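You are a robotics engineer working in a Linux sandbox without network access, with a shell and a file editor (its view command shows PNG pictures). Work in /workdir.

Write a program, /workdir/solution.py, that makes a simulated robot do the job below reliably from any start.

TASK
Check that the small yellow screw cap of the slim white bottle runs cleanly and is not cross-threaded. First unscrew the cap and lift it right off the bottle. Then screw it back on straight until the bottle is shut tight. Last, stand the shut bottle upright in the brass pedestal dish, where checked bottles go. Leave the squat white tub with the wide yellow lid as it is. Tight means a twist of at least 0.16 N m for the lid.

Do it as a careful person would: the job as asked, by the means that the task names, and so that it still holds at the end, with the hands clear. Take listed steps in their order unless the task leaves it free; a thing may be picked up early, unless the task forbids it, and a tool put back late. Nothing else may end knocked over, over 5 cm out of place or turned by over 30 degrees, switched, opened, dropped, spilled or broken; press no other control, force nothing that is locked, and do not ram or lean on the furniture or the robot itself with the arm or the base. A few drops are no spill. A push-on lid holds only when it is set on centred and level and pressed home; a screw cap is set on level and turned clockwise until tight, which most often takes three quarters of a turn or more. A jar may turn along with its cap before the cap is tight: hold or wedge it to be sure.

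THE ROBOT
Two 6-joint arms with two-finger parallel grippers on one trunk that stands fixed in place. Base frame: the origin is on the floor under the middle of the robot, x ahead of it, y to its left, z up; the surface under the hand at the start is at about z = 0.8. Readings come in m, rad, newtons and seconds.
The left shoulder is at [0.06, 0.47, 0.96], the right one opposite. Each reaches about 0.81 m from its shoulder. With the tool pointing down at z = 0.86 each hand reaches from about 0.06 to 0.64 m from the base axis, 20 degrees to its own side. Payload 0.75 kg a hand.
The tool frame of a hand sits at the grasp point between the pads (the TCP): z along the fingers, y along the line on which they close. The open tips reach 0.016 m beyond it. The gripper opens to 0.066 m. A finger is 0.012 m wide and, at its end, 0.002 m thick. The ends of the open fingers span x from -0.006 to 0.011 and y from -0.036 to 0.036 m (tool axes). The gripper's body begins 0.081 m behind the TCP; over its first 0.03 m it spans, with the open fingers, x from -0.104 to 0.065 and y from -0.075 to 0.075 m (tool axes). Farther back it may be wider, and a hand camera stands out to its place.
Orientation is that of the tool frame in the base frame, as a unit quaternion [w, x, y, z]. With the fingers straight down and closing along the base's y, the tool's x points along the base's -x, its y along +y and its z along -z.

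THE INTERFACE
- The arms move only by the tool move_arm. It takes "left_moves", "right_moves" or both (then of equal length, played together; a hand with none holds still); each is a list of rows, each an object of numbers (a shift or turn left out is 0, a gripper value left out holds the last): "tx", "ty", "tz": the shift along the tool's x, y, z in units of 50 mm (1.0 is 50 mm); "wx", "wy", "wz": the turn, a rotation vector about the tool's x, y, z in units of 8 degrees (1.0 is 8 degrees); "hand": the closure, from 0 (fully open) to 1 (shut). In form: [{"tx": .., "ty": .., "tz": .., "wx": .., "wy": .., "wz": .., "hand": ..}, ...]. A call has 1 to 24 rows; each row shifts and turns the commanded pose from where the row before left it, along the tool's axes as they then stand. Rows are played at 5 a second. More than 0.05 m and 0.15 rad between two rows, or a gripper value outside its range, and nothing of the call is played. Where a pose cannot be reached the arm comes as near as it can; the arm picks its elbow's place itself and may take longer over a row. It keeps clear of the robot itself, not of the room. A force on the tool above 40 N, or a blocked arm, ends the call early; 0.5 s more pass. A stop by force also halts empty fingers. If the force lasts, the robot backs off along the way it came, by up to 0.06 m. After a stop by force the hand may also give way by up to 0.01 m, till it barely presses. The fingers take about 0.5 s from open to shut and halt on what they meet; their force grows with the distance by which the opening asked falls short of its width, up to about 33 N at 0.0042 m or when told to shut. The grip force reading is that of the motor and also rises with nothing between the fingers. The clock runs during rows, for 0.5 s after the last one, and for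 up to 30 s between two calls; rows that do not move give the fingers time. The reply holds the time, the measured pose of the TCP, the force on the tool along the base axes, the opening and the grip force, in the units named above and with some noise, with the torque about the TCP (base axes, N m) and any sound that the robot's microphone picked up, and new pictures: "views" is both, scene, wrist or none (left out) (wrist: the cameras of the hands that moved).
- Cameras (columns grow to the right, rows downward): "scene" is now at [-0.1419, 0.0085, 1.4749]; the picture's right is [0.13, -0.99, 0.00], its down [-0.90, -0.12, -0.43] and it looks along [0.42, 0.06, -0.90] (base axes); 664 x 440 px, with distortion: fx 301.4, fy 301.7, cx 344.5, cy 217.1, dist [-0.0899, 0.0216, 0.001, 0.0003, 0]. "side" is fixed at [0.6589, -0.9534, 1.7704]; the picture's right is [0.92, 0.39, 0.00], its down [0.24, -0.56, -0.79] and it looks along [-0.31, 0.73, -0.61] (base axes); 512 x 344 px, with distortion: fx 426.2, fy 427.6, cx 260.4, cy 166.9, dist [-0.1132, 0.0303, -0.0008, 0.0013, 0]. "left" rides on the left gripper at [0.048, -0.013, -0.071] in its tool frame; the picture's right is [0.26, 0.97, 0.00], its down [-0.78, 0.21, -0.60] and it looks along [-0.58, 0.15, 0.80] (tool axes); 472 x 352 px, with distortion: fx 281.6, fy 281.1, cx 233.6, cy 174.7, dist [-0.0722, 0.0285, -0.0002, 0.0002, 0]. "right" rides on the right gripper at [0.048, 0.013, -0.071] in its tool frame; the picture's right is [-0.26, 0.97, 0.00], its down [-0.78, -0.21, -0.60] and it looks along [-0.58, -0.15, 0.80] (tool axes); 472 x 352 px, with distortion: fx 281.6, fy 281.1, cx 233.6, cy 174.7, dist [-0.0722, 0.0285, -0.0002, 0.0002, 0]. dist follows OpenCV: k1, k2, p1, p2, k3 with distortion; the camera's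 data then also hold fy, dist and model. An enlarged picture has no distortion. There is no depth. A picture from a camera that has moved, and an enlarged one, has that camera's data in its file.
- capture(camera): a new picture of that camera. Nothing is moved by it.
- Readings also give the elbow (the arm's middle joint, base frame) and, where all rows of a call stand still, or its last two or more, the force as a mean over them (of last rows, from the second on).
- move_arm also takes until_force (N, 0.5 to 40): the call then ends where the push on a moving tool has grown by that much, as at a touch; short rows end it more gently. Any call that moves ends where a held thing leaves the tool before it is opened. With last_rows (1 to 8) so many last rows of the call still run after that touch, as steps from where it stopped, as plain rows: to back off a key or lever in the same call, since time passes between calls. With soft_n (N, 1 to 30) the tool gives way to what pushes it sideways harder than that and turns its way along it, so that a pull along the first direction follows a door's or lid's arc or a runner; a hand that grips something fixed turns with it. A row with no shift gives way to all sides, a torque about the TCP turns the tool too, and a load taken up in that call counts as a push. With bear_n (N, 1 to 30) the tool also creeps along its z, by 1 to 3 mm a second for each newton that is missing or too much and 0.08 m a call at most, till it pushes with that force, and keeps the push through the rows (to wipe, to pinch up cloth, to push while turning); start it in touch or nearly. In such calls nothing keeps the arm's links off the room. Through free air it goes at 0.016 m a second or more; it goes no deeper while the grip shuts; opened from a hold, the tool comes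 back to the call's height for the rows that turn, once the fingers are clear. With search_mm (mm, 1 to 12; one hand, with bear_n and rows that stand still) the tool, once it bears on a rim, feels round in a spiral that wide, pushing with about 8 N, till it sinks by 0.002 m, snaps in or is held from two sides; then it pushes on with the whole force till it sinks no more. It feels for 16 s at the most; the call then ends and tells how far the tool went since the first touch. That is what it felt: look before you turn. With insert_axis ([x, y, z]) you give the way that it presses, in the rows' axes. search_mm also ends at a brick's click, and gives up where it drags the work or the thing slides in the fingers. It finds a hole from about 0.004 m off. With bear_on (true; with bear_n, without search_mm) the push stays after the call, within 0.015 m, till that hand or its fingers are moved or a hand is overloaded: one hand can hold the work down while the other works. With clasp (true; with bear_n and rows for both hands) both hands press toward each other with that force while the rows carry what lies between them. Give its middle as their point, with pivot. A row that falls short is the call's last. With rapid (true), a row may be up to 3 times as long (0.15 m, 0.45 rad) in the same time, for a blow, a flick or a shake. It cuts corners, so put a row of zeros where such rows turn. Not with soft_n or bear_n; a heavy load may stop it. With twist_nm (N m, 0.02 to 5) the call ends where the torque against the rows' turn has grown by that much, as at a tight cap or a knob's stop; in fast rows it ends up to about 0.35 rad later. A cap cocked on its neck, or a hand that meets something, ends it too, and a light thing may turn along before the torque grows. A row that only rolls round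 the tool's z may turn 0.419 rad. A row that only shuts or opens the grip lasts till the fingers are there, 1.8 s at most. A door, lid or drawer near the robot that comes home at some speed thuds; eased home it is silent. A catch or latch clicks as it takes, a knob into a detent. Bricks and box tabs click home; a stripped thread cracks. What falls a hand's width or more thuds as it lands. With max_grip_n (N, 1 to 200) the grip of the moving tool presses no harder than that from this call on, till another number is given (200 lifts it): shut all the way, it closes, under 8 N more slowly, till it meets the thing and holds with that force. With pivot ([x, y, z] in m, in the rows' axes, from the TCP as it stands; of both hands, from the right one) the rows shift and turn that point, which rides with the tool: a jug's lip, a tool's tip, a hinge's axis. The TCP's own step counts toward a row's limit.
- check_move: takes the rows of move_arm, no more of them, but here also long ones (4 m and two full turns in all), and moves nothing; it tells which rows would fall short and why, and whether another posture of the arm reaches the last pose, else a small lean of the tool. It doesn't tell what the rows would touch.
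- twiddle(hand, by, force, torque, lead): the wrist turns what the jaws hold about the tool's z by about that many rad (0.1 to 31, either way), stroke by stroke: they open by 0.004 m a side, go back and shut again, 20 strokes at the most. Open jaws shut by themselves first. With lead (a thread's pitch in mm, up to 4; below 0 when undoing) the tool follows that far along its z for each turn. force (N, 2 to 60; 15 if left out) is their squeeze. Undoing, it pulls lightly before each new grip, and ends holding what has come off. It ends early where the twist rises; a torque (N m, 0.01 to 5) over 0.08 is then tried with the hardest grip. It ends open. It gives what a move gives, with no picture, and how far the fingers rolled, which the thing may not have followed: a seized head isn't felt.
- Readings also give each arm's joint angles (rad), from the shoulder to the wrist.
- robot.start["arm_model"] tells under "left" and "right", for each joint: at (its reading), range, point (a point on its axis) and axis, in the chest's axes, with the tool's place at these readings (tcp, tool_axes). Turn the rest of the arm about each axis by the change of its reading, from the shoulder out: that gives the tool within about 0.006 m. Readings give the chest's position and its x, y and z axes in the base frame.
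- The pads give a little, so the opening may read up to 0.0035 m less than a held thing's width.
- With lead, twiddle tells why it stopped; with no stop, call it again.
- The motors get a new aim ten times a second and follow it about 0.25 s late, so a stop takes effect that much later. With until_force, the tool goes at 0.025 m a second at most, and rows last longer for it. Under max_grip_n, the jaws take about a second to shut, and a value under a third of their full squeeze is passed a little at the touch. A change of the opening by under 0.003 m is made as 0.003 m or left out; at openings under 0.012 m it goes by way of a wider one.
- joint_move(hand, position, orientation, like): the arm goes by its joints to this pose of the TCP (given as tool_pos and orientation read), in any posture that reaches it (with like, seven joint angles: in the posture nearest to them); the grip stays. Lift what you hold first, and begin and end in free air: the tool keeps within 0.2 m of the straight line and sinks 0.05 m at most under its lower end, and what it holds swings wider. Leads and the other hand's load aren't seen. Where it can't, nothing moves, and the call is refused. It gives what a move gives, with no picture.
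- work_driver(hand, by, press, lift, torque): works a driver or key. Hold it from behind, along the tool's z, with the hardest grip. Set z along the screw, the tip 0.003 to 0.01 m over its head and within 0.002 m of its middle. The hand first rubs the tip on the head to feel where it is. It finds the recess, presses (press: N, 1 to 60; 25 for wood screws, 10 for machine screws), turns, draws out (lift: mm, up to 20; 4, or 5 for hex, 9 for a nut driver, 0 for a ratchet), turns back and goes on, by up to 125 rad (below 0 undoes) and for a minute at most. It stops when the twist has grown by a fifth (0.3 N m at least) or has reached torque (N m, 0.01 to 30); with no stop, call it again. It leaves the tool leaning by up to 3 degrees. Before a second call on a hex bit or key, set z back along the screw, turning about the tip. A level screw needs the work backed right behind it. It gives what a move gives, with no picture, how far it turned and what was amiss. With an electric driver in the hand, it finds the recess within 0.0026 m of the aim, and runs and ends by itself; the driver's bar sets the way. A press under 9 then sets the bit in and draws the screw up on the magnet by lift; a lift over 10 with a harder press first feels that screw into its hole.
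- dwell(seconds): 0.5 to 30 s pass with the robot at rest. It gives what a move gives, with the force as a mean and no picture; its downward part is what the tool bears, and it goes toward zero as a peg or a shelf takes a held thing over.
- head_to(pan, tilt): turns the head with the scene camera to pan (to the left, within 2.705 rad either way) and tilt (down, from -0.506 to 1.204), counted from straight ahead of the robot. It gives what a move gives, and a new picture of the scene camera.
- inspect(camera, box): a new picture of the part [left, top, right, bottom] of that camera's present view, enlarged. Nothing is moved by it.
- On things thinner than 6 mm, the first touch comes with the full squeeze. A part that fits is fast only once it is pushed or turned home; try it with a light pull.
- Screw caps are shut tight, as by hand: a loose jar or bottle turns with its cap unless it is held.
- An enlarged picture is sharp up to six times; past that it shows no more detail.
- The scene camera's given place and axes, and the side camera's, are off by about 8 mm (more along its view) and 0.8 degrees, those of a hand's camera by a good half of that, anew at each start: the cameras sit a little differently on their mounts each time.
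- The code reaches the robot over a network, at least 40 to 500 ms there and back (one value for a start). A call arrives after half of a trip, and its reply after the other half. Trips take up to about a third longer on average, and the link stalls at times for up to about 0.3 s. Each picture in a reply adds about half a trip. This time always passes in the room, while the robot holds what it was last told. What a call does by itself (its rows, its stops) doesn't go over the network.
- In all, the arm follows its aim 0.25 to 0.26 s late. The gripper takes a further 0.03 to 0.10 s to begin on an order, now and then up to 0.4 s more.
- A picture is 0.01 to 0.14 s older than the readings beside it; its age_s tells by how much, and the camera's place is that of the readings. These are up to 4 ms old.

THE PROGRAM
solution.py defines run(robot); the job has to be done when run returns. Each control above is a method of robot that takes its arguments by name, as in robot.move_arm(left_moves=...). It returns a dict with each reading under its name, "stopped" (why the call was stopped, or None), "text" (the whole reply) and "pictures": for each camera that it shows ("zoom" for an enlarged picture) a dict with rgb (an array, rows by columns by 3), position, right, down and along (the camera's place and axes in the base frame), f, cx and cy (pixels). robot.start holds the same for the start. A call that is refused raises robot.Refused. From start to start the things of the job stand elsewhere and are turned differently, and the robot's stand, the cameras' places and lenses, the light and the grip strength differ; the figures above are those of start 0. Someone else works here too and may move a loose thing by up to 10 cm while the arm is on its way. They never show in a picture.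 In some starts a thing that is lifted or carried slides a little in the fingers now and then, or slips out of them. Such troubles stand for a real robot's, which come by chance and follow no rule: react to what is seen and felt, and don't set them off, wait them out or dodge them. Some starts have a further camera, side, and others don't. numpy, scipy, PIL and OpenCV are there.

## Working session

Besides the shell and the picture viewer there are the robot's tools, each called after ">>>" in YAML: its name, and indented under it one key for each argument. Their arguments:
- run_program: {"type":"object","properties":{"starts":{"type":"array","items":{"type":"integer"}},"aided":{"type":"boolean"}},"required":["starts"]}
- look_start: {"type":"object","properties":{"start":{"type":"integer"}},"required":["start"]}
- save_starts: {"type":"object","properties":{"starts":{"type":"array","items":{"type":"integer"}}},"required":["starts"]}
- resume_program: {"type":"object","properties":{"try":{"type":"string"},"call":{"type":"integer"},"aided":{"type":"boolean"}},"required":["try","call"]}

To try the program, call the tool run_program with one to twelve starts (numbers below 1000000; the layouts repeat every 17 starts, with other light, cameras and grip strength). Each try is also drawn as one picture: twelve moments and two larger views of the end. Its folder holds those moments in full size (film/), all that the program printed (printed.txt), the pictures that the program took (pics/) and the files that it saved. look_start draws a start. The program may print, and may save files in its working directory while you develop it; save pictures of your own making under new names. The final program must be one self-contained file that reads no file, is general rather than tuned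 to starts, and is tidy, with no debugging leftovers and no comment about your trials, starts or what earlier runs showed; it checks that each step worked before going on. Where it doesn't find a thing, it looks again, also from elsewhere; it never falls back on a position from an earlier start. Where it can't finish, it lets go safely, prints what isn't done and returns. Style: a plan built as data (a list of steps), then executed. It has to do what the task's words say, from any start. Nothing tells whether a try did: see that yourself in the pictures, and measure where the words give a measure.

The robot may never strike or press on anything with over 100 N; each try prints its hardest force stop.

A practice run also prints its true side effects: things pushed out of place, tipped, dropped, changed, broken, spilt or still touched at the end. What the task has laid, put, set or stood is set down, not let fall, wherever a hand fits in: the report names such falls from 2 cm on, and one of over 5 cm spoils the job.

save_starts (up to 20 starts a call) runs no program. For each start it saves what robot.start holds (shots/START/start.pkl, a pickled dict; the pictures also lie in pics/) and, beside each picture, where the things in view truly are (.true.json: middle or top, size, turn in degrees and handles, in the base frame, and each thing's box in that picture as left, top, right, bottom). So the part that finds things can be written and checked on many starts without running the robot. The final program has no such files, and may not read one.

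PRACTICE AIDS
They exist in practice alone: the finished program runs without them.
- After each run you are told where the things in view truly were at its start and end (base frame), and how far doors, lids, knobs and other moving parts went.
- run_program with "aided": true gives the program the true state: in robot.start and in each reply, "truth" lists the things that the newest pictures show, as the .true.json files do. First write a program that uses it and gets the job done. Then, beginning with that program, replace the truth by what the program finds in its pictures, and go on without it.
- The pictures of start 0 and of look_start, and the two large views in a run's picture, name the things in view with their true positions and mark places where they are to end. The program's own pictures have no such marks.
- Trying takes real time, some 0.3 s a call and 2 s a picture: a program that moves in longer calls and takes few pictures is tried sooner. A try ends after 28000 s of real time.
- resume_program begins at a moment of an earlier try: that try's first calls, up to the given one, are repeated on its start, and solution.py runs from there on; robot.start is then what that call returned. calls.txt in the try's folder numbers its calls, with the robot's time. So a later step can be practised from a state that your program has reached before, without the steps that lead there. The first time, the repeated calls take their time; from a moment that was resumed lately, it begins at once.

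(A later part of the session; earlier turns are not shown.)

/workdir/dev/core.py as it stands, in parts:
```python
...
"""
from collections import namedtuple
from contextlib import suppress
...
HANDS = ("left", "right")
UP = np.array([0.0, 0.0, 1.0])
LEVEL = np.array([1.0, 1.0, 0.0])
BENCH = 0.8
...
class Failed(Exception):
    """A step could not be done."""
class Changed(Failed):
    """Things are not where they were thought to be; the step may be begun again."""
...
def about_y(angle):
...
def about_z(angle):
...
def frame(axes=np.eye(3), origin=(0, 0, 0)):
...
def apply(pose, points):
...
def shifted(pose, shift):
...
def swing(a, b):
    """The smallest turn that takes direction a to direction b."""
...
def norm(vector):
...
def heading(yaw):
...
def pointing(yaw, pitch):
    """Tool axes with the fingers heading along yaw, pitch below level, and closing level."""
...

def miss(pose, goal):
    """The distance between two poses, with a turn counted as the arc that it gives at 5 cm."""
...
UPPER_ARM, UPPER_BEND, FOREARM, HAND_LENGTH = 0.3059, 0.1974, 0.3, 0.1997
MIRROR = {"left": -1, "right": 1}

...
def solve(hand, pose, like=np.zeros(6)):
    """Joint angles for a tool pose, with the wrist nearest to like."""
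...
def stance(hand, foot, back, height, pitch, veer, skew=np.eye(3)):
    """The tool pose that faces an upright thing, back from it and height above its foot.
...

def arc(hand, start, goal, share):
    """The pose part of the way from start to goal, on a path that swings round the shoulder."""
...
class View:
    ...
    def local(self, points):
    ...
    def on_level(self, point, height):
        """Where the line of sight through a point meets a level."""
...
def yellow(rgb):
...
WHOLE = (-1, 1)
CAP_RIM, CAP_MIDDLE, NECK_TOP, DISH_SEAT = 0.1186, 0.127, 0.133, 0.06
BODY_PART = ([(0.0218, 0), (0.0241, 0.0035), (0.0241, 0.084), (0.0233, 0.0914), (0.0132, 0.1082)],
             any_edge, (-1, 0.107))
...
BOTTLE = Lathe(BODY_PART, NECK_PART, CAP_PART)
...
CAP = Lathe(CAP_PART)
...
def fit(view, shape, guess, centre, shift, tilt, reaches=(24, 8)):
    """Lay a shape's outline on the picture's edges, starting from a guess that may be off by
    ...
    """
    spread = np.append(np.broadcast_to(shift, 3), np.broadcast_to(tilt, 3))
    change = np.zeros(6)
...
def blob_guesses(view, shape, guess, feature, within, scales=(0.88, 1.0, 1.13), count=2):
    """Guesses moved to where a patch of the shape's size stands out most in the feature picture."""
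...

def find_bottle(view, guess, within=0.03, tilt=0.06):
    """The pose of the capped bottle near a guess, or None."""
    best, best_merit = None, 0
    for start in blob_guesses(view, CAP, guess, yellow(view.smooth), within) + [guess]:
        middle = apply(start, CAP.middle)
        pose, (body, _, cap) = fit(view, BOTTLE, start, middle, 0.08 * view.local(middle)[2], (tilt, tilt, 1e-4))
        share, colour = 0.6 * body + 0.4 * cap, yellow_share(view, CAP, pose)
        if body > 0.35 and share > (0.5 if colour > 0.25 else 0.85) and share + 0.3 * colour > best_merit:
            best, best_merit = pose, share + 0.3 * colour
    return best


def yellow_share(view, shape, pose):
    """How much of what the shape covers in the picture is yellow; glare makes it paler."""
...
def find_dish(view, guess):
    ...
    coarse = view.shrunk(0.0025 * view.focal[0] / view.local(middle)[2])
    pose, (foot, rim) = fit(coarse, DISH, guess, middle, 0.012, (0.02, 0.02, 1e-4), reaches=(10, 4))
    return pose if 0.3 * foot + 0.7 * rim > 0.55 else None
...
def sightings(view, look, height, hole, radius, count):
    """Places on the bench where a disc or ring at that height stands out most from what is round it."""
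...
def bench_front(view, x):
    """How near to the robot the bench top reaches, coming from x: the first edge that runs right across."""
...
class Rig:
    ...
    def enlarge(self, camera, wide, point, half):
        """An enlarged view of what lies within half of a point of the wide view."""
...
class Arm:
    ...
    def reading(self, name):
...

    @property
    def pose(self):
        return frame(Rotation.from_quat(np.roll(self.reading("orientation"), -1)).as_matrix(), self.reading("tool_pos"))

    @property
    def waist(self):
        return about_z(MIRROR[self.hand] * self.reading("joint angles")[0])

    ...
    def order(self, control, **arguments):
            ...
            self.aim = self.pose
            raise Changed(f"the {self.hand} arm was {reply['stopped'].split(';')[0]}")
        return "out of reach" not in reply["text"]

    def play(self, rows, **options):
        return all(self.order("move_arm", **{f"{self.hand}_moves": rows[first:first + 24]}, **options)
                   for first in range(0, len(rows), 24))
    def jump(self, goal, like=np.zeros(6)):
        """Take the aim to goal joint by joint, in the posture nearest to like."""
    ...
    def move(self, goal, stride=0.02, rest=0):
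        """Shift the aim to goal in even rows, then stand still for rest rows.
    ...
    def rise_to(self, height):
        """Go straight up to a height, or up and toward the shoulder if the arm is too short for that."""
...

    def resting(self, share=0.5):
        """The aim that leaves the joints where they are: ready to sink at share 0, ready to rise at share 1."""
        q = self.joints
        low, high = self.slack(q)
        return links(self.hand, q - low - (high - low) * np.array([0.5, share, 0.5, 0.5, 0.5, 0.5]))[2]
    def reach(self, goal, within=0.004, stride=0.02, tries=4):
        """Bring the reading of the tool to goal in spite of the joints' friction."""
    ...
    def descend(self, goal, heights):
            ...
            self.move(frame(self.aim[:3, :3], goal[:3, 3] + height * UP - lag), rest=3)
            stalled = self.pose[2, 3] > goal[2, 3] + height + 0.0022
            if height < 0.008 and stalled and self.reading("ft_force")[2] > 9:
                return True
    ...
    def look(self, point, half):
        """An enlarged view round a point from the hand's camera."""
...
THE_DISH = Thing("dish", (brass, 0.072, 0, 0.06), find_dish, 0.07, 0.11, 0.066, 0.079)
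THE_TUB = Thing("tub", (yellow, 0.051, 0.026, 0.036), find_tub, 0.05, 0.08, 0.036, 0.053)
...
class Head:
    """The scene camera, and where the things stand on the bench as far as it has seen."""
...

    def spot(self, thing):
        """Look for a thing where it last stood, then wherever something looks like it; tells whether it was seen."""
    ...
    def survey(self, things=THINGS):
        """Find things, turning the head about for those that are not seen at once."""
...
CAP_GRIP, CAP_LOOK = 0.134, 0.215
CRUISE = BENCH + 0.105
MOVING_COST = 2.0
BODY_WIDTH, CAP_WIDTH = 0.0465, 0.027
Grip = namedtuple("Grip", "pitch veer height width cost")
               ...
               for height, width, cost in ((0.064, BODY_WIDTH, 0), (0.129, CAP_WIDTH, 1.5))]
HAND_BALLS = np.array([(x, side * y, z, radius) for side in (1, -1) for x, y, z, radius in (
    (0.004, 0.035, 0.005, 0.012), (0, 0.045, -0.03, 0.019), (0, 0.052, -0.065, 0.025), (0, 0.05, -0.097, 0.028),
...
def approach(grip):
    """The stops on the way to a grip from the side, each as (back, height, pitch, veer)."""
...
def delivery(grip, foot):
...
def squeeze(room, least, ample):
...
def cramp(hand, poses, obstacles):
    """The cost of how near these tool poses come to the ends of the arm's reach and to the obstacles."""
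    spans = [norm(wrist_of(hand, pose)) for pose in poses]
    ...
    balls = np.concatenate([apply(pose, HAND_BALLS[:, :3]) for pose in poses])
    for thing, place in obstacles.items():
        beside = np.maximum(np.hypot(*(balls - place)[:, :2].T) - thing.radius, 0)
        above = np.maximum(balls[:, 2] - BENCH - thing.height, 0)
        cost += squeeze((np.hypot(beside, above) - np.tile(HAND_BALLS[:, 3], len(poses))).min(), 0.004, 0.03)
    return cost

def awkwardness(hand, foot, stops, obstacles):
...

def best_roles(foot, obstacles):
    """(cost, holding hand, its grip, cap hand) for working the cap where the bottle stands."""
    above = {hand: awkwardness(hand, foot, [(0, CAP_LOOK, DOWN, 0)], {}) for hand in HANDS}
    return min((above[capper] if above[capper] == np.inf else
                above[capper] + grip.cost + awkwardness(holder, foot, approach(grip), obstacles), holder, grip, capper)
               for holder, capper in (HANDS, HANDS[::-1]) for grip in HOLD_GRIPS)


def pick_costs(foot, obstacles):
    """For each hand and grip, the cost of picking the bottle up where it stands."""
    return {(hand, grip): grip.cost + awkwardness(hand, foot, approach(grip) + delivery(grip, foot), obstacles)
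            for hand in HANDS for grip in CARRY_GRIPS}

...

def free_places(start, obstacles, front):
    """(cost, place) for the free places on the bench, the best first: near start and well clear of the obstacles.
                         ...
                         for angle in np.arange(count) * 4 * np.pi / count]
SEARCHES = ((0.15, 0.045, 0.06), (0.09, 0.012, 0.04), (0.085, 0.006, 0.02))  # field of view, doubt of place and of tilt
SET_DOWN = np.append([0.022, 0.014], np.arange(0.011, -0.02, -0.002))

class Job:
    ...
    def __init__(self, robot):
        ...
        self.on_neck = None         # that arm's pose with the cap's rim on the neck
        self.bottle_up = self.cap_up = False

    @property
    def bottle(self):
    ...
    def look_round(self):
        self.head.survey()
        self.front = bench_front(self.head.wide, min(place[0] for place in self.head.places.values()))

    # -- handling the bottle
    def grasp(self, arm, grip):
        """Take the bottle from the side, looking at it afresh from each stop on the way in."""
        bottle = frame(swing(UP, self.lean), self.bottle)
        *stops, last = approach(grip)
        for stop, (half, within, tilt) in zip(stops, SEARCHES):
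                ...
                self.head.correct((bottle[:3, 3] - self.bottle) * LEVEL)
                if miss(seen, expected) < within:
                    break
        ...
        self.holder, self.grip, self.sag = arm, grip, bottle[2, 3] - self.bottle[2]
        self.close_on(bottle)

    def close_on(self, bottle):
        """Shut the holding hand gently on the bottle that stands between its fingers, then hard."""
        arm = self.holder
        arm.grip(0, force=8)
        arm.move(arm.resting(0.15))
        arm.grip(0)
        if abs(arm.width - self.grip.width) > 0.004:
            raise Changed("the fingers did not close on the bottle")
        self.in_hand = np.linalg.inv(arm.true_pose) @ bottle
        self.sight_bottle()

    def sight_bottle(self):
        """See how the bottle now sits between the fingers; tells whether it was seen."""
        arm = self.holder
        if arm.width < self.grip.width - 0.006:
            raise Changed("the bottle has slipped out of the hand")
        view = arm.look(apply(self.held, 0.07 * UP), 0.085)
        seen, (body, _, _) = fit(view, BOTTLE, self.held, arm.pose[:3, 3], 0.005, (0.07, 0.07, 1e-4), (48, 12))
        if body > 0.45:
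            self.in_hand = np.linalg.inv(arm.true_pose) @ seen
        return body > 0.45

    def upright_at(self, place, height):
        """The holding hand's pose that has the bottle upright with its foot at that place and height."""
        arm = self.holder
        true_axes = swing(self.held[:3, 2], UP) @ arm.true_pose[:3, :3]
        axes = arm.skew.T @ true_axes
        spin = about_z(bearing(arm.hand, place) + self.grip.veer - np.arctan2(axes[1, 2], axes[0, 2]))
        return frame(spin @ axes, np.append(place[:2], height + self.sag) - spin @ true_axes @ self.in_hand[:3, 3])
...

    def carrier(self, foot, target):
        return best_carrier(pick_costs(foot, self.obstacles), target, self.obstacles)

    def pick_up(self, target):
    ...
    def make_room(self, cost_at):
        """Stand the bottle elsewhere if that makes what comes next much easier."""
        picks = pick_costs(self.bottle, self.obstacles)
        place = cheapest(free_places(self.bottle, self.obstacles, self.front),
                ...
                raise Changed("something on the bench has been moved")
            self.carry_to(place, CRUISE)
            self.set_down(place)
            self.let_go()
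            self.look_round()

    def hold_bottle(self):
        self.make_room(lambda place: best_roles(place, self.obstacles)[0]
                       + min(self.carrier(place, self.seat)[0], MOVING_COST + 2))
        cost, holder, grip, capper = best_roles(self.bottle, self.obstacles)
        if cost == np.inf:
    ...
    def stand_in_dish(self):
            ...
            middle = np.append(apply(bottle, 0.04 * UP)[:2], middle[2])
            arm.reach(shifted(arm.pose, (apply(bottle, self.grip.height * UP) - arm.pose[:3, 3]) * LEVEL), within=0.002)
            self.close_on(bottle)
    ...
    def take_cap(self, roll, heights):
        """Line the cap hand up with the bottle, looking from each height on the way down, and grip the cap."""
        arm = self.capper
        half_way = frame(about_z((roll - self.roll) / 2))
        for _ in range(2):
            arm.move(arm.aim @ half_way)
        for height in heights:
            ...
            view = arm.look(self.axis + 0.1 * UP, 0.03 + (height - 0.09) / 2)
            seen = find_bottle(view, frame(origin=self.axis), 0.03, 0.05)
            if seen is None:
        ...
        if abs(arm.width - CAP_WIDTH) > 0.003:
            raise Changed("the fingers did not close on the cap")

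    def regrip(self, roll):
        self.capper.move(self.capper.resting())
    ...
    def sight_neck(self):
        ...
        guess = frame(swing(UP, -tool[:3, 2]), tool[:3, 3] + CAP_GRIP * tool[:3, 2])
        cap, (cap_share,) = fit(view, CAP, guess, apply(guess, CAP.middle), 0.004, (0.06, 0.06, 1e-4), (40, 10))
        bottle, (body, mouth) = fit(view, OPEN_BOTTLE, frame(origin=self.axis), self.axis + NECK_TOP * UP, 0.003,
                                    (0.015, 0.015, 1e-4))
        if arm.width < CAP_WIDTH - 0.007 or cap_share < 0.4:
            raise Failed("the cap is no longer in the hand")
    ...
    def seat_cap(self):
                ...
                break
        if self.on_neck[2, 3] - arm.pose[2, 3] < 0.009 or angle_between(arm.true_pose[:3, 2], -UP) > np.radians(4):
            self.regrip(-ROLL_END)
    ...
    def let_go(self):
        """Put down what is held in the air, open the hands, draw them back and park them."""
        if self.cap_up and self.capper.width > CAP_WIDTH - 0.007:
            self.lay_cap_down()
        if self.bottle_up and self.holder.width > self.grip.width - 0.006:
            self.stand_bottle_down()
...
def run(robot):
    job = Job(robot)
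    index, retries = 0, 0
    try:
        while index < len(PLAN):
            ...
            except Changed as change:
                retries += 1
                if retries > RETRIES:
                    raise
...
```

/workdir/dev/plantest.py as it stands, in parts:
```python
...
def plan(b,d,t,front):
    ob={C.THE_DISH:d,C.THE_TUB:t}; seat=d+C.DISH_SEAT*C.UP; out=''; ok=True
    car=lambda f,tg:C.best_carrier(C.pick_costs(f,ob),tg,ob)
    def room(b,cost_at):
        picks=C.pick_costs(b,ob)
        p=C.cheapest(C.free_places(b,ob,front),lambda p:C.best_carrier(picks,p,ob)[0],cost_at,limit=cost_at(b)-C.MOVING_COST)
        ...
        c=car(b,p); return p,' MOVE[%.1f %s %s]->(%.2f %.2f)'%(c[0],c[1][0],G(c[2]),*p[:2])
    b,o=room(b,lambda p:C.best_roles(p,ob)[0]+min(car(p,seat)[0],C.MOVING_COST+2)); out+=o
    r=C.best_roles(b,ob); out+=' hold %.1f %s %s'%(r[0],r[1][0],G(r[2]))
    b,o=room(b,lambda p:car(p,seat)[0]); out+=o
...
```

```bash
cd /workdir/dev; cp core.py core022.py; cat > e1.py <<'E'
from ed import sub
# geometry
sub('p1_geom.py','from collections import namedtuple','from collections import Counter, namedtuple')
sub('p1_geom.py','''def miss(pose, goal):''','''def lying(axis, height, point):
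    """The pose of a thing on its side, with its x axis downward, that has its point at that height there."""
    yaw = np.arctan2(axis[1], axis[0])
    return frame(about_z(yaw) @ about_y(np.pi / 2), point - height * heading(yaw))


def miss(pose, goal):''')
sub('p1_geom.py','''def arc(hand, start''','''def astride(thing, back, height, pitch):
    """The tool pose over a thing on its side that would be a stance if the thing stood up."""
    tool = thing @ frame(pointing(0, pitch), height * UP)
    return shifted(tool, -back * tool[:3, 2])


def arc(hand, start''')
# vision
sub('p2_vision.py','''def find_bottle(view, guess, within=0.03, tilt=0.06):
    """The pose of the capped bottle near a guess, or None."""
    best, best_merit = None, 0
    for start in blob_guesses(view, CAP, guess, yellow(view.smooth), within) + [guess]:
        middle = apply(start, CAP.middle)
        pose, (body, _, cap) = fit(view, BOTTLE, start, middle, 0.08 * view.local(middle)[2], (tilt, tilt, 1e-4))
        share, colour = 0.6 * body + 0.4 * cap, yellow_share(view, CAP, pose)
        if body > 0.35 and share > (0.5 if colour > 0.25 else 0.85) and share + 0.3 * colour > best_merit:
            best, best_merit = pose, share + 0.3 * colour
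    return best
''','''def best_bottle(view, guesses, tilt, doubt=0.08):
    """(merit, pose) of the best fit of the capped bottle from these guesses; (0, None) if none will do.

    doubt is that of the guesses' place, as a share of their distance.
    """
    best = 0, None
    for guess in guesses:
        middle = apply(guess, CAP.middle)
        pose, (body, _, cap) = fit(view, BOTTLE, guess, middle, doubt * view.local(middle)[2], tilt)
        share, colour = 0.6 * body + 0.4 * cap, yellow_share(view, CAP, pose)
        if body > 0.35 and share > (0.5 if colour > 0.25 else 0.85) and share + 0.3 * colour > best[0]:
            best = share + 0.3 * colour, pose
    return best


def find_bottle(view, guess, within=0.03, tilt=0.06):
    """The pose of the capped bottle near a guess, or None."""
    return best_bottle(view, blob_guesses(view, CAP, guess, yellow(view.smooth), within) + [guess], tilt)[1]
''')
sub('p2_vision.py','(0.02, 0.02, 1e-4)','0.02',0)
sub('p2_vision.py','''    spread = np.append(np.broadcast_to(shift, 3), np.broadcast_to(tilt, 3))''','''    spread = np.append(np.full(3, shift), np.full(3, tilt))''')
sub('p2_vision.py','''CAP_RIM, CAP_MIDDLE, NECK_TOP, DISH_SEAT = 0.1186, 0.127, 0.133, 0.06''','''BODY_RADIUS, CAP_RIM, CAP_MIDDLE, NECK_TOP, DISH_SEAT = 0.0241, 0.1186, 0.127, 0.133, 0.06''')
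sub('p2_vision.py','(0.0241, 0.0035), (0.0241, 0.084)','(BODY_RADIUS, 0.0035), (BODY_RADIUS, 0.084)')
# arm
sub('p3_arm.py','''    @property
    def twist(self):''','''    @property
    def holds(self):
        """Whether the shut fingers have something between them."""
        return self.width > 0.012

    @property
    def twist(self):''')
sub('p3_arm.py','''            raise Changed(f"the {self.hand} arm was {reply['stopped'].split(';')[0]}")
''','''            raise Changed(f"the {self.hand} arm was {reply['stopped'].split(';')[0]}")
        if "would meet" in reply["text"]:
            self.aim = self.resting()
            raise Changed(f"the {self.hand} arm came too near to the robot itself")
''')
sub('p3_arm.py','''    def resting(self, share=0.5):
        """The aim that leaves the joints where they are: ready to sink at share 0, ready to rise at share 1."""
        q = self.joints
''','''    def resting(self, share=0.5, pose=None):
        """The aim that keeps the tool at its pose, or at another: ready to sink at share 0, to rise at share 1."""
        q = self.joints if pose is None else solve(self.hand, pose, self.joints)
''')
sub('p3_arm.py','''            stalled = self.pose[2, 3] > goal[2, 3] + height + 0.0022
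            if height < 0.008 and stalled and self.reading("ft_force")[2] > 9:''','''            stalled = self.pose[2, 3] > goal[2, 3] + height + (0.0022 if height < 0.008 else 0.005)
            if stalled and self.reading("ft_force")[2] > 9:''')
sub('p3_arm.py','''    def spot(self, thing):''','''    def see_fallen(self):
        """The pose of the bottle if it looks more as if it lay on its side than as if it stood, else None."""
        standing, fallen = [], []
        for place in sightings(self.wide, yellow, BODY_RADIUS, 0, 0.014, count=4):
            cap = place + BODY_RADIUS * UP
            view = self.rig.enlarge("scene", self.wide, cap, 0.15)
            foot = view.on_level(cap, BENCH + CAP_MIDDLE) - CAP_MIDDLE * UP
            standing.append(best_bottle(view, [frame(origin=foot)], 0.04, 0.02))
            fallen.append(best_bottle(view, [lying(heading(k * np.pi / 10), CAP_MIDDLE, cap) for k in range(20)],
                                      (0.02, 0.02, 0.15), 0.02))
        merit, seen = max(fallen, key=lambda rated: rated[0])
        if merit <= max(rated[0] for rated in standing):
            return None
        return lying(seen[:3, 2], 0.07, self.wide.on_level(apply(seen, 0.07 * UP), BENCH + BODY_RADIUS))

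    def spot(self, thing):''')
# plan
sub('p4_plan.py','CRUISE = BENCH + 0.105','CRUISE = BENCH + 0.115\nBASE_FRONT, BASE_TOP = 0.175, 0.83')
sub('p4_plan.py','''HAND_BALLS =''','''RIGHTING_GRIPS = [Grip(np.radians(pitch), np.radians(veer), 0.064, BODY_WIDTH, abs(pitch - 20) / 40 + abs(veer) / 80)
                  for pitch in (10, 20, 35) for veer in (0, 40, -40)]
HAND_BALLS =''')
sub('p4_plan.py','''    """The cost of how near these tool poses come to the ends of the arm's reach and to the obstacles."""''','''    """The cost of how near these tool poses come to the ends of the arm's reach, the robot's base and the obstacles."""''')
sub('p4_plan.py','''    for thing, place in obstacles.items():
        beside = np.maximum(np.hypot(*(balls - place)[:, :2].T) - thing.radius, 0)
        above = np.maximum(balls[:, 2] - BENCH - thing.height, 0)
        cost += squeeze((np.hypot(beside, above) - np.tile(HAND_BALLS[:, 3], len(poses))).min(), 0.004, 0.03)
''','''    gaps = [(np.hypot(*(balls - place)[:, :2].T) - thing.radius, balls[:, 2] - BENCH - thing.height)
            for thing, place in obstacles.items()] + [(balls[:, 0] - BASE_FRONT, balls[:, 2] - BASE_TOP)]
    for gap in np.maximum(gaps, 0):
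        cost += squeeze((np.hypot(*gap) - np.tile(HAND_BALLS[:, 3], len(poses))).min(), 0.004, 0.03)
''')
sub('p4_plan.py','''def best_roles(foot, obstacles):''','''def best_roles(foot, obstacles, shunned):''')
sub('p4_plan.py','''    return min((above[capper] if above[capper] == np.inf else
                above[capper] + grip.cost + awkwardness(holder, foot, approach(grip), obstacles), holder, grip, capper)
''','''    return min((above[capper] if above[capper] == np.inf else above[capper] + grip.cost + shunned[holder, grip]
                + awkwardness(holder, foot, approach(grip), obstacles), holder, grip, capper)
''')
sub('p4_plan.py','''def pick_costs(foot, obstacles):''','''def pick_costs(foot, obstacles, shunned):''')
sub('p4_plan.py','''    return {(hand, grip): grip.cost + awkwardness(hand, foot, approach(grip) + delivery(grip, foot), obstacles)
''','''    return {(hand, grip): grip.cost + shunned[hand, grip]
            + awkwardness(hand, foot, approach(grip) + delivery(grip, foot), obstacles)
''')
sub('p4_plan.py','''def free_places(''','''def righting_costs(bottle, obstacles, shunned):
    """For each hand and grip, the cost of picking the bottle up where it lies."""
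    costs = {}
    for hand in HANDS:
        for grip in RIGHTING_GRIPS:
            poses = [astride(bottle, back, grip.height, grip.pitch) for back in (*RIGHTING_STOPS, 0)]
            wrists = np.array([solve(hand, pose)[3:] for pose in poses])
            costs[hand, grip] = (grip.cost + shunned[hand, grip] + cramp(hand, poses, obstacles)
                                 + squeeze((WRIST_RANGE - np.abs(wrists)).min(), 0.05, 0.3))
    return costs


def free_places(''')
sub('p4_plan.py','HAND_BALLS =','RIGHTING_STOPS = (0.14, 0.09, 0.05)\nHAND_BALLS =')
sub('p1_geom.py','''MIRROR = {''','''WRIST_RANGE = np.array([3.05, 2.19, 3.05])
MIRROR = {''')
# job
J='p5_job.py'
sub(J,'(0.09, 0.012, 0.04), (0.085, 0.006, 0.02))','(0.11, 0.03, 0.05), (0.085, 0.012, 0.03))')
sub(J,'''                if miss(seen, expected) < within:''','''                if miss(seen, expected) < 0.6 * within:''')
sub(J,'''        self.bottle_up = self.cap_up = False

    @property''','''        self.hub = None             # that arm's pose at the start of a stroke
        self.bottle_up = self.cap_up = False
        self.shunned = Counter()    # how often a hand and grip have come to nothing
        self.mishaps = 0

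    @property''')
sub(J,'''        self.head.survey()
        self.front = bench_front(self.head.wide, min(place[0] for place in self.head.places.values()))
''','''        """Find the things; after a mishap the bottle may have to be stood up first."""
        if self.mishaps and self.front is not None:
            self.head.survey([THE_DISH, THE_TUB])
            fallen = self.head.see_fallen()
            if fallen is not None:
                self.right_bottle(fallen)
        self.head.survey()
        if self.front is None:
            self.front = bench_front(self.head.wide, min(place[0] for place in self.head.places.values()))
''')
sub(J,'''        bottle = frame(swing(UP, self.lean), self.bottle)
        *stops''','''        self.shunned[arm.hand, grip] += 1
        bottle = frame(swing(UP, self.lean), self.bottle)
        *stops''')
sub(J,'''        self.close_on(bottle)

    def close_on(''','''        self.close_on(bottle)
        self.shunned[arm.hand, grip] -= 1

    def right_bottle(self, bottle):
        """Take the fallen bottle from above, turn it upright in the air and stand it on a free place."""
        picks = righting_costs(bottle, self.obstacles, self.shunned)
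        place = cheapest(free_places(apply(bottle, 0.07 * UP), self.obstacles, self.front),
                         lambda place: best_carrier(picks, place, self.obstacles)[0])
        if place is None:
            raise Failed("the bottle has fallen where no hand can get at it")
        _, hand, grip = best_carrier(picks, place, self.obstacles)
        arm = self.arms[hand]
        self.shunned[hand, grip] += 1
        arm.jump(shifted(astride(bottle, RIGHTING_STOPS[0], grip.height, grip.pitch), 0.06 * UP))
        for back, (half, within, _) in zip(RIGHTING_STOPS, SEARCHES):
            arm.reach(astride(bottle, back, grip.height, grip.pitch))
            seen = find_bottle(arm.look(apply(bottle, 0.07 * UP), half), bottle, within, 0.08)
            if seen is None or miss(seen, bottle) > 1.5 * within + 0.015:
                raise Changed("the fallen bottle is not where it lay")
            bottle = lying(seen[:3, 2], grip.height, apply(seen, grip.height * UP))
        arm.reach(astride(bottle, 0.003, grip.height, grip.pitch), within=0.002, stride=0.01)
        self.holder, self.grip, self.sag = arm, grip, 0
        self.close_on(seen)
        self.bottle_up = True
        arm.rise_to(1.0)
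        arm.jump(stance(hand, place, 0, 0.24, grip.pitch, grip.veer))
        self.sight_bottle()
        self.put_down_at(place)

    def close_on(''')
sub(J,'''        if arm.width < self.grip.width - 0.006:
            raise Changed("the bottle has slipped out of the hand")
        view = arm.look(apply(self.held, 0.07 * UP), 0.085)
        seen, (body, _, _) = fit(view, BOTTLE, self.held, arm.pose[:3, 3], 0.005, (0.07, 0.07, 1e-4), (48, 12))
        if body > 0.45:
''','''        if not arm.holds:
            raise Changed("the bottle has slipped out of the hand")
        view = arm.look(apply(self.held, 0.07 * UP), 0.085)
        fits = [fit(view, BOTTLE, self.held @ frame(origin=-slide * UP), arm.pose[:3, 3], 0.005, 0.07, (48, 12))
                for slide in SLIDES]
        seen, (body, _, _) = fits[np.argmax([shares @ (0.7, 0.05, 0.25) for _, shares in fits] - 4 * SLIDES)]
        if body > 0.45:
''')
sub(J,'SET_DOWN =','SLIDES = np.array([0, 0.012, 0.024, 0.036])\nSET_DOWN =')
sub(J,'''    def carrier(self, foot, target):
        return best_carrier(pick_costs(foot, self.obstacles), target, self.obstacles)
''','''    def put_down_at(self, place):
        self.carry_to(place, CRUISE)
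        self.set_down(place)
        self.let_go()

    def carrier(self, foot, target):
        return best_carrier(pick_costs(foot, self.obstacles, self.shunned), target, self.obstacles)
''')
sub(J,'picks = pick_costs(self.bottle, self.obstacles)','picks = pick_costs(self.bottle, self.obstacles, self.shunned)')
sub(J,'''            self.carry_to(place, CRUISE)
            self.set_down(place)
            self.let_go()
            self.look_round()''','''            self.put_down_at(place)
            self.look_round()''')
sub(J,'best_roles(place, self.obstacles)','best_roles(place, self.obstacles, self.shunned)')
sub(J,'best_roles(self.bottle, self.obstacles)','best_roles(self.bottle, self.obstacles, self.shunned)')
sub(J,'''            arm.reach(shifted(arm.pose, (apply(bottle, self.grip.height * UP) - arm.pose[:3, 3]) * LEVEL), within=0.002)''','''            arm.reach(frame(arm.pose[:3, :3], apply(bottle, self.grip.height * UP)), within=0.002, stride=0.01)''')
sub(J,'''            seen = find_bottle(view, frame(origin=self.axis), 0.03, 0.05)''','''            seen = find_bottle(view, frame(origin=self.axis), 0.04, 0.05)''')
sub(J,'''            raise Changed("the fingers did not close on the cap")
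''','''            raise Changed("the fingers did not close on the cap")
        self.hub = arm.pose
''')
sub(J,'''        arm = self.capper
        arm.move(shifted(arm.resting(share) @ frame(about_z(angle)), (rise - LEAD * angle) * UP))''','''        arm = self.capper
        axes = swing(arm.pose[:3, 2], self.hub[:3, 2]) @ arm.pose[:3, :3]
        on_hub = arm.resting(share, frame(axes, np.append(self.hub[:2, 3], arm.pose[2, 3])))
        arm.move(shifted(on_hub @ frame(about_z(angle)), (rise - LEAD * angle) * UP))''')
sub(J,'0.004, (0.06, 0.06, 1e-4), (40, 10))','0.004, 0.06, (40, 10))')
sub(J,''' 0.003,
                                    (0.015, 0.015, 1e-4))''',' 0.003, 0.015)')
sub(J,'if arm.width < CAP_WIDTH - 0.007 or cap_share < 0.4:','if not arm.holds or cap_share < 0.4:')
sub(J,'''        if self.on_neck[2, 3] - arm.pose[2, 3] < 0.009''','''        self.hub = arm.pose
        if self.on_neck[2, 3] - arm.pose[2, 3] < 0.009''')
sub(J,'self.capper.width > CAP_WIDTH - 0.007','self.capper.holds')
sub(J,'self.holder.width > self.grip.width - 0.006','self.holder.holds')
sub(J,'''    index, retries = 0, 0
''','''    index = 0
''')
sub(J,'''                retries += 1
                if retries > RETRIES:''','''                job.mishaps += 1
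                if job.mishaps > RETRIES:''')
sub('plantest.py','C.pick_costs(f,ob)','C.pick_costs(f,ob,C.Counter())')
sub('plantest.py','C.pick_costs(b,ob)','C.pick_costs(b,ob,C.Counter())')
sub('plantest.py','C.best_roles(p,ob)','C.best_roles(p,ob,C.Counter())')
sub('plantest.py','C.best_roles(b,ob)','C.best_roles(b,ob,C.Counter())')
E
python3 e1.py && sh build.sh && python3 plantest.py
```

```text
0 True  hold 0.0 r p7 v0 h74 carry 0.6 l p60 v40 h64 0.1s
1 True  hold 1.5 r p7 v0 h74 carry 0.3 l p60 v0 h64 0.1s
2 True  MOVE[0.0 r p60 v0 h64]->(0.38 -0.16) hold 0.5 l p7 v30 h74 carry 0.0 r p60 v0 h64 1.1s
3 True  hold 0.1 l p7 v0 h74 carry 1.5 l p30 v0 h64 0.1s
4 True  hold 1.1 l p7 v0 h74 carry 0.0 r p60 v0 h64 0.1s
5 True  MOVE[0.0 r p60 v0 h64]->(0.30 -0.24) hold 0.0 l p7 v0 h74 carry 0.1 r p60 v0 h64 1.2s
6 True  MOVE[1.9 r p45 v0 h129]->(0.34 0.12) hold 1.8 r p7 v54 h74 carry 0.0 l p60 v0 h64 4.2s
7 True  hold 0.0 r p7 v0 h74 carry 0.0 l p60 v0 h64 0.2s
8 True  MOVE[0.0 l p45 v0 h64]->(0.35 -0.08) hold 0.0 l p7 v0 h74 carry 0.0 l p60 v0 h64 1.2s
9 True  hold 0.0 l p7 v0 h74 carry 0.0 l p60 v0 h64 0.2s
10 True  hold 1.3 l p7 v-54 h74 carry 0.1 r p60 v0 h64 0.2s
11 True  hold 0.0 r p7 v0 h74 carry 0.8 l p60 v40 h64 0.1s
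12 True  hold 0.0 l p7 v0 h74 carry 0.1 r p60 v0 h64 0.1s
13 True  hold 0.0 l p7 v0 h74 carry 0.0 l p60 v0 h64 0.2s
14 True  MOVE[0.6 r p60 v-40 h64]->(0.30 -0.18) hold 0.0 l p7 v0 h74 carry 0.5 r p30 v40 h64 3.7s
15 True  hold 0.0 l p7 v0 h74 carry 1.1 r p30 v-40 h64 0.1s
16 True  hold 0.0 l p7 v0 h74 carry 1.2 r p30 v0 h64 0.1s
```

```bash
cd /workdir/dev; cat > knock.py <<'E'
"""dev only: lays the bottle over at the start, then lets the program stand it up"""
import core as C, numpy as np, devrun
from spy import P
def run(robot,stop_after=True):
    done=[]
    def knock(j):
        if done:
            if stop_after: raise C.Failed('test over')
            return
        done.append(1)
        b=j.bottle; rnd=np.random.default_rng(int(b[0]*1e6)%9973)
        for _ in range(200):
            d=C.heading(rnd.uniform(-np.pi,np.pi)); pts=[b+d*k for k in (-.06,.05,.1,.16)]
            if all(C.norm((p-o)[:2])>t.radius+.04 for p in pts for t,o in j.obstacles.items()) and j.front+.02<pts[-1][0]<j.front+.26: break
        arm=j.arms['left' if b[1]>0 else 'right']
        arm.grip(0)
        at=lambda s,h:C.stance(arm.hand,b+d*s,0,h,np.radians(75),0)
        arm.reach(at(-.06,.2)); arm.reach(at(-.06,.115)); arm.reach(at(.05,.115),tries=1); arm.reach(at(.05,.2),tries=1)
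        P('KNOCKED',d)
        raise C.Changed('test')
    C.PLAN.insert(2,C.Step('knock',knock,1))
    sf=C.Head.see_fallen
    def see(h):
        r=sf(h); P('FALLEN',None if r is None else (np.round(C.apply(r,[0,0,.0665])*1e3),np.round(np.degrees(np.arctan2(r[1,2],r[0,2])))),h.rig.robot.T.get('bottle'),h.rig.robot.T.get('lid',{}).get('centre')); return r
    C.Head.see_fallen=see
    devrun.run(robot)
E
cat > ../solution.py <<'E'
import sys; sys.path.insert(0,'/workdir/dev')
from knock import run
E
```

```text
(no output)
```

>>> run_program:
  starts: [0,1,4,7,9,15]
  aided: true

```text
start 0: the program ran to its end; ended at 104 s after 103 calls; force stops 1, the hardest at 43 N; side effects: nail remover is still touched; picture: runs/024_start0/film.png
truly, at the start (base frame, m): micellar water bottle middle [0.286, 0.172, 0.866], turned 171.0 degrees; pedestal dish top [0.262, 0.376, 0.856], turned 107.0 degrees; pedestal dish middle [0.262, 0.376, 0.838], turned 107.0 degrees; lid middle [0.286, 0.172, 0.927], turned 171.0 degrees; neck scarf middle [0.661, -0.451, 0.805], its own corners [[0.482, -0.262, 0.809], [0.478, -0.609, 0.805], [0.82, -0.625, 0.812], [0.825, -0.279, 0.805]], 100% lying open; fourth bench drawer middle [0.408, -0.568, 0.673], slid to 0.0 (shut 0.0, open 0.34); right yoke tassel cord middle [0.624, 0.511, 0.805]; lid middle [0.33, -0.12, 0.848], turned -90.0 degrees; polish dauber middle [0.52, -0.13, 0.837], turned -90.0 degrees; body butter jar middle [0.33, -0.12, 0.825], turned -90.0 degrees; lint roller middle [0.52, -0.78, 0.826], turned -90.0 degrees; right neck tassel cord middle [0.696, 0.535, 0.805]
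truly, at the end (base frame, m): micellar water bottle middle [0.265, 0.156, 0.867], turned -132.0 degrees; pedestal dish top [0.262, 0.376, 0.856], turned 107.0 degrees; lid middle [0.264, 0.156, 0.928], turned -132.0 degrees; pedestal dish middle [0.262, 0.376, 0.838], turned 107.0 degrees; lid middle [0.33, -0.12, 0.848], turned -90.0 degrees; body butter jar middle [0.33, -0.12, 0.825], turned -90.0 degrees; polish lid middle [0.53, -0.04, 0.815], turned -90.0 degrees; polish tin middle [0.53, -0.04, 0.808], turned -90.0 degrees; polish dauber middle [0.52, -0.13, 0.837], turned -90.0 degrees; fourth bench drawer middle [0.408, -0.568, 0.673], slid to 0.0 (shut 0.0, open 0.34); shoe brush middle [0.625, -0.1, 0.82], turned -85.0 degrees
truly, parts that move: fourth bench drawer slides from 0 (shut) to 340 (open) mm: 0 at the start, 0 to 0 on the way, 0 at the end; third bench drawer slides from 0 (shut) to 340 (open) mm: -0 at the start, -0 to -0 on the way, -0 at the end
Could not knock: test. Trying again.
Could not find the bottle, the dish and the tub: the robot refused joint_move: it found no way there; nothing moved. Trying again.
Stopped: the robot refused joint_move: it found no way there; nothing moved. Not done: find the bottle, the dish and the tub; knock; take hold of the bottle; grip the cap; unscrew the cap; lift the cap right off; set the cap back on straight; screw the cap tight; let go of the shut bottle; look at the bench again; pick the bottle up; bring it over the dish; stand it upright in the dish; take the hands clear; check that it stands there.
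The hands are not clear: the left arm was stopped in row 12 (left hand): the force on the tool passed its limit at 43 N (the readings are from after the stop).

start 1: the program ran to its end; ended at 65 s after 77 calls; force stops 0; side effects: nail remover tipped; picture: runs/024_start1/film.png
truly, at the start (base frame, m): micellar water bottle middle [0.438, 0.106, 0.866], turned -63.0 degrees; pedestal dish top [0.397, 0.279, 0.856], turned -94.0 degrees; lid middle [0.438, 0.106, 0.927], turned -63.0 degrees; pedestal dish middle [0.397, 0.279, 0.838], turned -94.0 degrees; lid middle [0.43, -0.193, 0.848], turned -90.0 degrees; body butter jar middle [0.43, -0.193, 0.825], turned -90.0 degrees; polish lid middle [0.63, -0.09, 0.815], turned -90.0 degrees; polish tin middle [0.63, -0.09, 0.808], turned -90.0 degrees; polish dauber middle [0.62, -0.18, 0.837], turned -90.0 degrees; third bench drawer middle [0.508, -0.113, 0.673], slid to -0.0 (shut 0.0, open 0.34)
truly, at the end (base frame, m): micellar water bottle middle [0.424, 0.239, 0.824], turned -48.0 degrees; pedestal dish top [0.397, 0.279, 0.856], turned -94.0 degrees; pedestal dish middle [0.397, 0.279, 0.838], turned -94.0 degrees; lid middle [0.469, 0.281, 0.824], turned -48.0 degrees; lid middle [0.43, -0.193, 0.848], turned -90.0 degrees; body butter jar middle [0.43, -0.193, 0.825], turned -90.0 degrees
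truly, parts that move: third bench drawer slides from 0 (shut) to 340 (open) mm: -0 at the start, -0 to -0 on the way, -0 at the end; second bench drawer slides from 0 (shut) to 340 (open) mm: 0 at the start, 0 to 0 on the way, 0 at the end
Could not knock: test. Trying again.
Stopped: not found on the bench: bottle. Not done: find the bottle, the dish and the tub; knock; take hold of the bottle; grip the cap; unscrew the cap; lift the cap right off; set the cap back on straight; screw the cap tight; let go of the shut bottle; look at the bench again; pick the bottle up; bring it over the dish; stand it upright in the dish; take the hands clear; check that it stands there.

start 4: the program ran to its end; ended at 47 s after 38 calls; force stops 0; side effects: nail remover tipped; picture: runs/024_start4/film.png
truly, at the start (base frame, m): micellar water bottle middle [0.323, -0.201, 0.866], turned 66.0 degrees; pedestal dish top [0.385, 0.038, 0.856], turned -106.0 degrees; pedestal dish middle [0.385, 0.038, 0.838], turned -106.0 degrees; lid middle [0.323, -0.201, 0.927], turned 66.0 degrees; lid middle [0.38, -0.317, 0.848], turned -90.0 degrees; body butter jar middle [0.38, -0.317, 0.825], turned -90.0 degrees; polish lid middle [0.58, -0.09, 0.815], turned -90.0 degrees; polish tin middle [0.58, -0.09, 0.808], turned -90.0 degrees; polish dauber middle [0.57, -0.18, 0.837], turned -90.0 degrees; third bench drawer middle [0.458, -0.113, 0.673], slid to -0.0 (shut 0.0, open 0.34)
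truly, at the end (base frame, m): micellar water bottle middle [0.392, -0.233, 0.824], turned 78.0 degrees; pedestal dish top [0.385, 0.038, 0.856], turned -106.0 degrees; lid middle [0.38, -0.317, 0.848], turned -90.0 degrees; body butter jar middle [0.38, -0.317, 0.825], turned -90.0 degrees; lid middle [0.452, -0.246, 0.824], turned 78.0 degrees
truly, parts that move: third bench drawer slides from 0 (shut) to 340 (open) mm: -0 at the start, -0 to -0 on the way, -0 at the end
Could not knock: test. Trying again.
Stopped: the bottle has fallen where no hand can get at it. Not done: find the bottle, the dish and the tub; knock; take hold of the bottle; grip the cap; unscrew the cap; lift the cap right off; set the cap back on straight; screw the cap tight; let go of the shut bottle; look at the bench again; pick the bottle up; bring it over the dish; stand it upright in the dish; take the hands clear; check that it stands there.

start 7: the program ran to its end; ended at 46 s after 38 calls; force stops 0; side effects: nail remover tipped; picture: runs/024_start7/film.png
truly, at the start (base frame, m): micellar water bottle middle [0.352, 0.109, 0.866], turned 68.0 degrees; pedestal dish top [0.351, 0.379, 0.856], turned 94.0 degrees; pedestal dish middle [0.351, 0.379, 0.838], turned 94.0 degrees; lid middle [0.352, 0.109, 0.927], turned 68.0 degrees; fourth bench drawer middle [0.508, -0.568, 0.673], slid to 0.0 (shut 0.0, open 0.34); lid middle [0.43, -0.12, 0.848], turned -90.0 degrees; body butter jar middle [0.43, -0.12, 0.825], turned -90.0 degrees; neck scarf middle [0.761, -0.451, 0.805], its own corners [[0.582, -0.262, 0.809], [0.578, -0.609, 0.805], [0.92, -0.625, 0.812], [0.925, -0.279, 0.805]], 100% lying open; second bench drawer middle [0.508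, 0.442, 0.673], slid to 0.0 (shut 0.0, open 0.34)
truly, at the end (base frame, m): micellar water bottle middle [0.431, 0.098, 0.824], turned 83.0 degrees; pedestal dish top [0.351, 0.379, 0.856], turned 94.0 degrees; pedestal dish middle [0.351, 0.379, 0.838], turned 94.0 degrees
truly, parts that move: fourth bench drawer slides from 0 (shut) to 340 (open) mm: 0 at the start, 0 to 0 on the way, 0 at the end; second bench drawer slides from 0 (shut) to 340 (open) mm: 0 at the start, 0 to 0 on the way, 0 at the end; third bench drawer slides from 0 (shut) to 340 (open) mm: -0 at the start, -0 to -0 on the way, -0 at the end
Could not knock: test. Trying again.
Stopped: the bottle has fallen where no hand can get at it. Not done: find the bottle, the dish and the tub; knock; take hold of the bottle; grip the cap; unscrew the cap; lift the cap right off; set the cap back on straight; screw the cap tight; let go of the shut bottle; look at the bench again; pick the bottle up; bring it over the dish; stand it upright in the dish; take the hands clear; check that it stands there.

start 9: the program ran to its end; ended at 44 s after 39 calls; force stops 0; side effects: nail remover tipped; picture: runs/024_start9/film.png
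truly, at the start (base frame, m): micellar water bottle middle [0.319, -0.052, 0.866], turned -36.0 degrees; pedestal dish top [0.298, 0.338, 0.856], turned 3.0 degrees; lid middle [0.319, -0.052, 0.927], turned -36.0 degrees; lid middle [0.33, -0.182, 0.848], turned -90.0 degrees; body butter jar middle [0.33, -0.182, 0.825], turned -90.0 degrees; pedestal dish middle [0.298, 0.338, 0.838], turned 3.0 degrees; polish lid middle [0.53, -0.09, 0.815], turned -90.0 degrees; polish dauber middle [0.52, -0.18, 0.837], turned -90.0 degrees; polish tin middle [0.53, -0.09, 0.808], turned -90.0 degrees; shoe brush middle [0.625, -0.15, 0.82], turned -85.0 degrees
truly, at the end (base frame, m): micellar water bottle middle [0.417, -0.02, 0.824], turned 70.0 degrees; pedestal dish top [0.298, 0.338, 0.856], turned 3.0 degrees; pedestal dish middle [0.298, 0.338, 0.838], turned 3.0 degrees; lid middle [0.33, -0.182, 0.848], turned -90.0 degrees; body butter jar middle [0.33, -0.182, 0.825], turned -90.0 degrees; right yoke tassel cord middle [0.624, 0.461, 0.805]
Could not knock: test. Trying again.
Stopped: the bottle has fallen where no hand can get at it. Not done: find the bottle, the dish and the tub; knock; take hold of the bottle; grip the cap; unscrew the cap; lift the cap right off; set the cap back on straight; screw the cap tight; let go of the shut bottle; look at the bench again; pick the bottle up; bring it over the dish; stand it upright in the dish; take the hands clear; check that it stands there.

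start 15: the program ran to its end; ended at 101 s after 98 calls; force stops 0; side effects: nail remover is still touched; picture: runs/024_start15/film.png
truly, at the start (base frame, m): micellar water bottle middle [0.393, -0.182, 0.866], turned 129.0 degrees; pedestal dish top [0.404, 0.118, 0.856], turned 155.0 degrees; lid middle [0.393, -0.182, 0.927], turned 129.0 degrees; pedestal dish middle [0.404, 0.118, 0.838], turned 155.0 degrees; lid middle [0.415, -0.36, 0.848], turned -90.0 degrees; body butter jar middle [0.415, -0.36, 0.825], turned -90.0 degrees; polish dauber middle [0.57, -0.18, 0.837], turned -90.0 degrees; polish lid middle [0.58, -0.09, 0.815], turned -90.0 degrees; polish tin middle [0.58, -0.09, 0.808], turned -90.0 degrees
truly, at the end (base frame, m): micellar water bottle middle [0.381, -0.161, 0.981], turned -64.0 degrees; pedestal dish top [0.404, 0.118, 0.856], turned 155.0 degrees; lid middle [0.379, -0.158, 1.042], turned -64.0 degrees; lid middle [0.415, -0.36, 0.848], turned -90.0 degrees; polish dauber middle [0.57, -0.18, 0.837], turned -90.0 degrees; body butter jar middle [0.415, -0.36, 0.825], turned -90.0 degrees; polish lid middle [0.58, -0.09, 0.815], turned -90.0 degrees; polish tin middle [0.58, -0.09, 0.808], turned -90.0 degrees; pedestal dish middle [0.404, 0.118, 0.838], turned 155.0 degrees; third bench drawer middle [0.458, -0.113, 0.673], slid to -0.0 (shut 0.0, open 0.34); shoe brush middle [0.675, -0.15, 0.82], turned -85.0 degrees
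truly, parts that move: third bench drawer slides from 0 (shut) to 340 (open) mm: -0 at the start, -0 to -0 on the way, -0 at the end; fourth bench drawer slides from 0 (shut) to 340 (open) mm: 0 at the start, 0 to 0 on the way, 0 at the end
Could not knock: test. Trying again.
Could not find the bottle, the dish and the tub: the right arm was stopped in row 6 (right hand): the held thing left the tool. Trying again.
Could not find the bottle, the dish and the tub: the robot refused joint_move: it found no way there; nothing moved. Trying again.
Stopped: the robot refused joint_move: it found no way there; nothing moved. Not done: find the bottle, the dish and the tub; knock; take hold of the bottle; grip the cap; unscrew the cap; lift the cap right off; set the cap back on straight; screw the cap tight; let go of the shut bottle; look at the bench again; pick the bottle up; bring it over the dish; stand it upright in the dish; take the hands clear; check that it stands there.
The hands are not clear: the robot refused joint_move: it found no way there; nothing moved.
```

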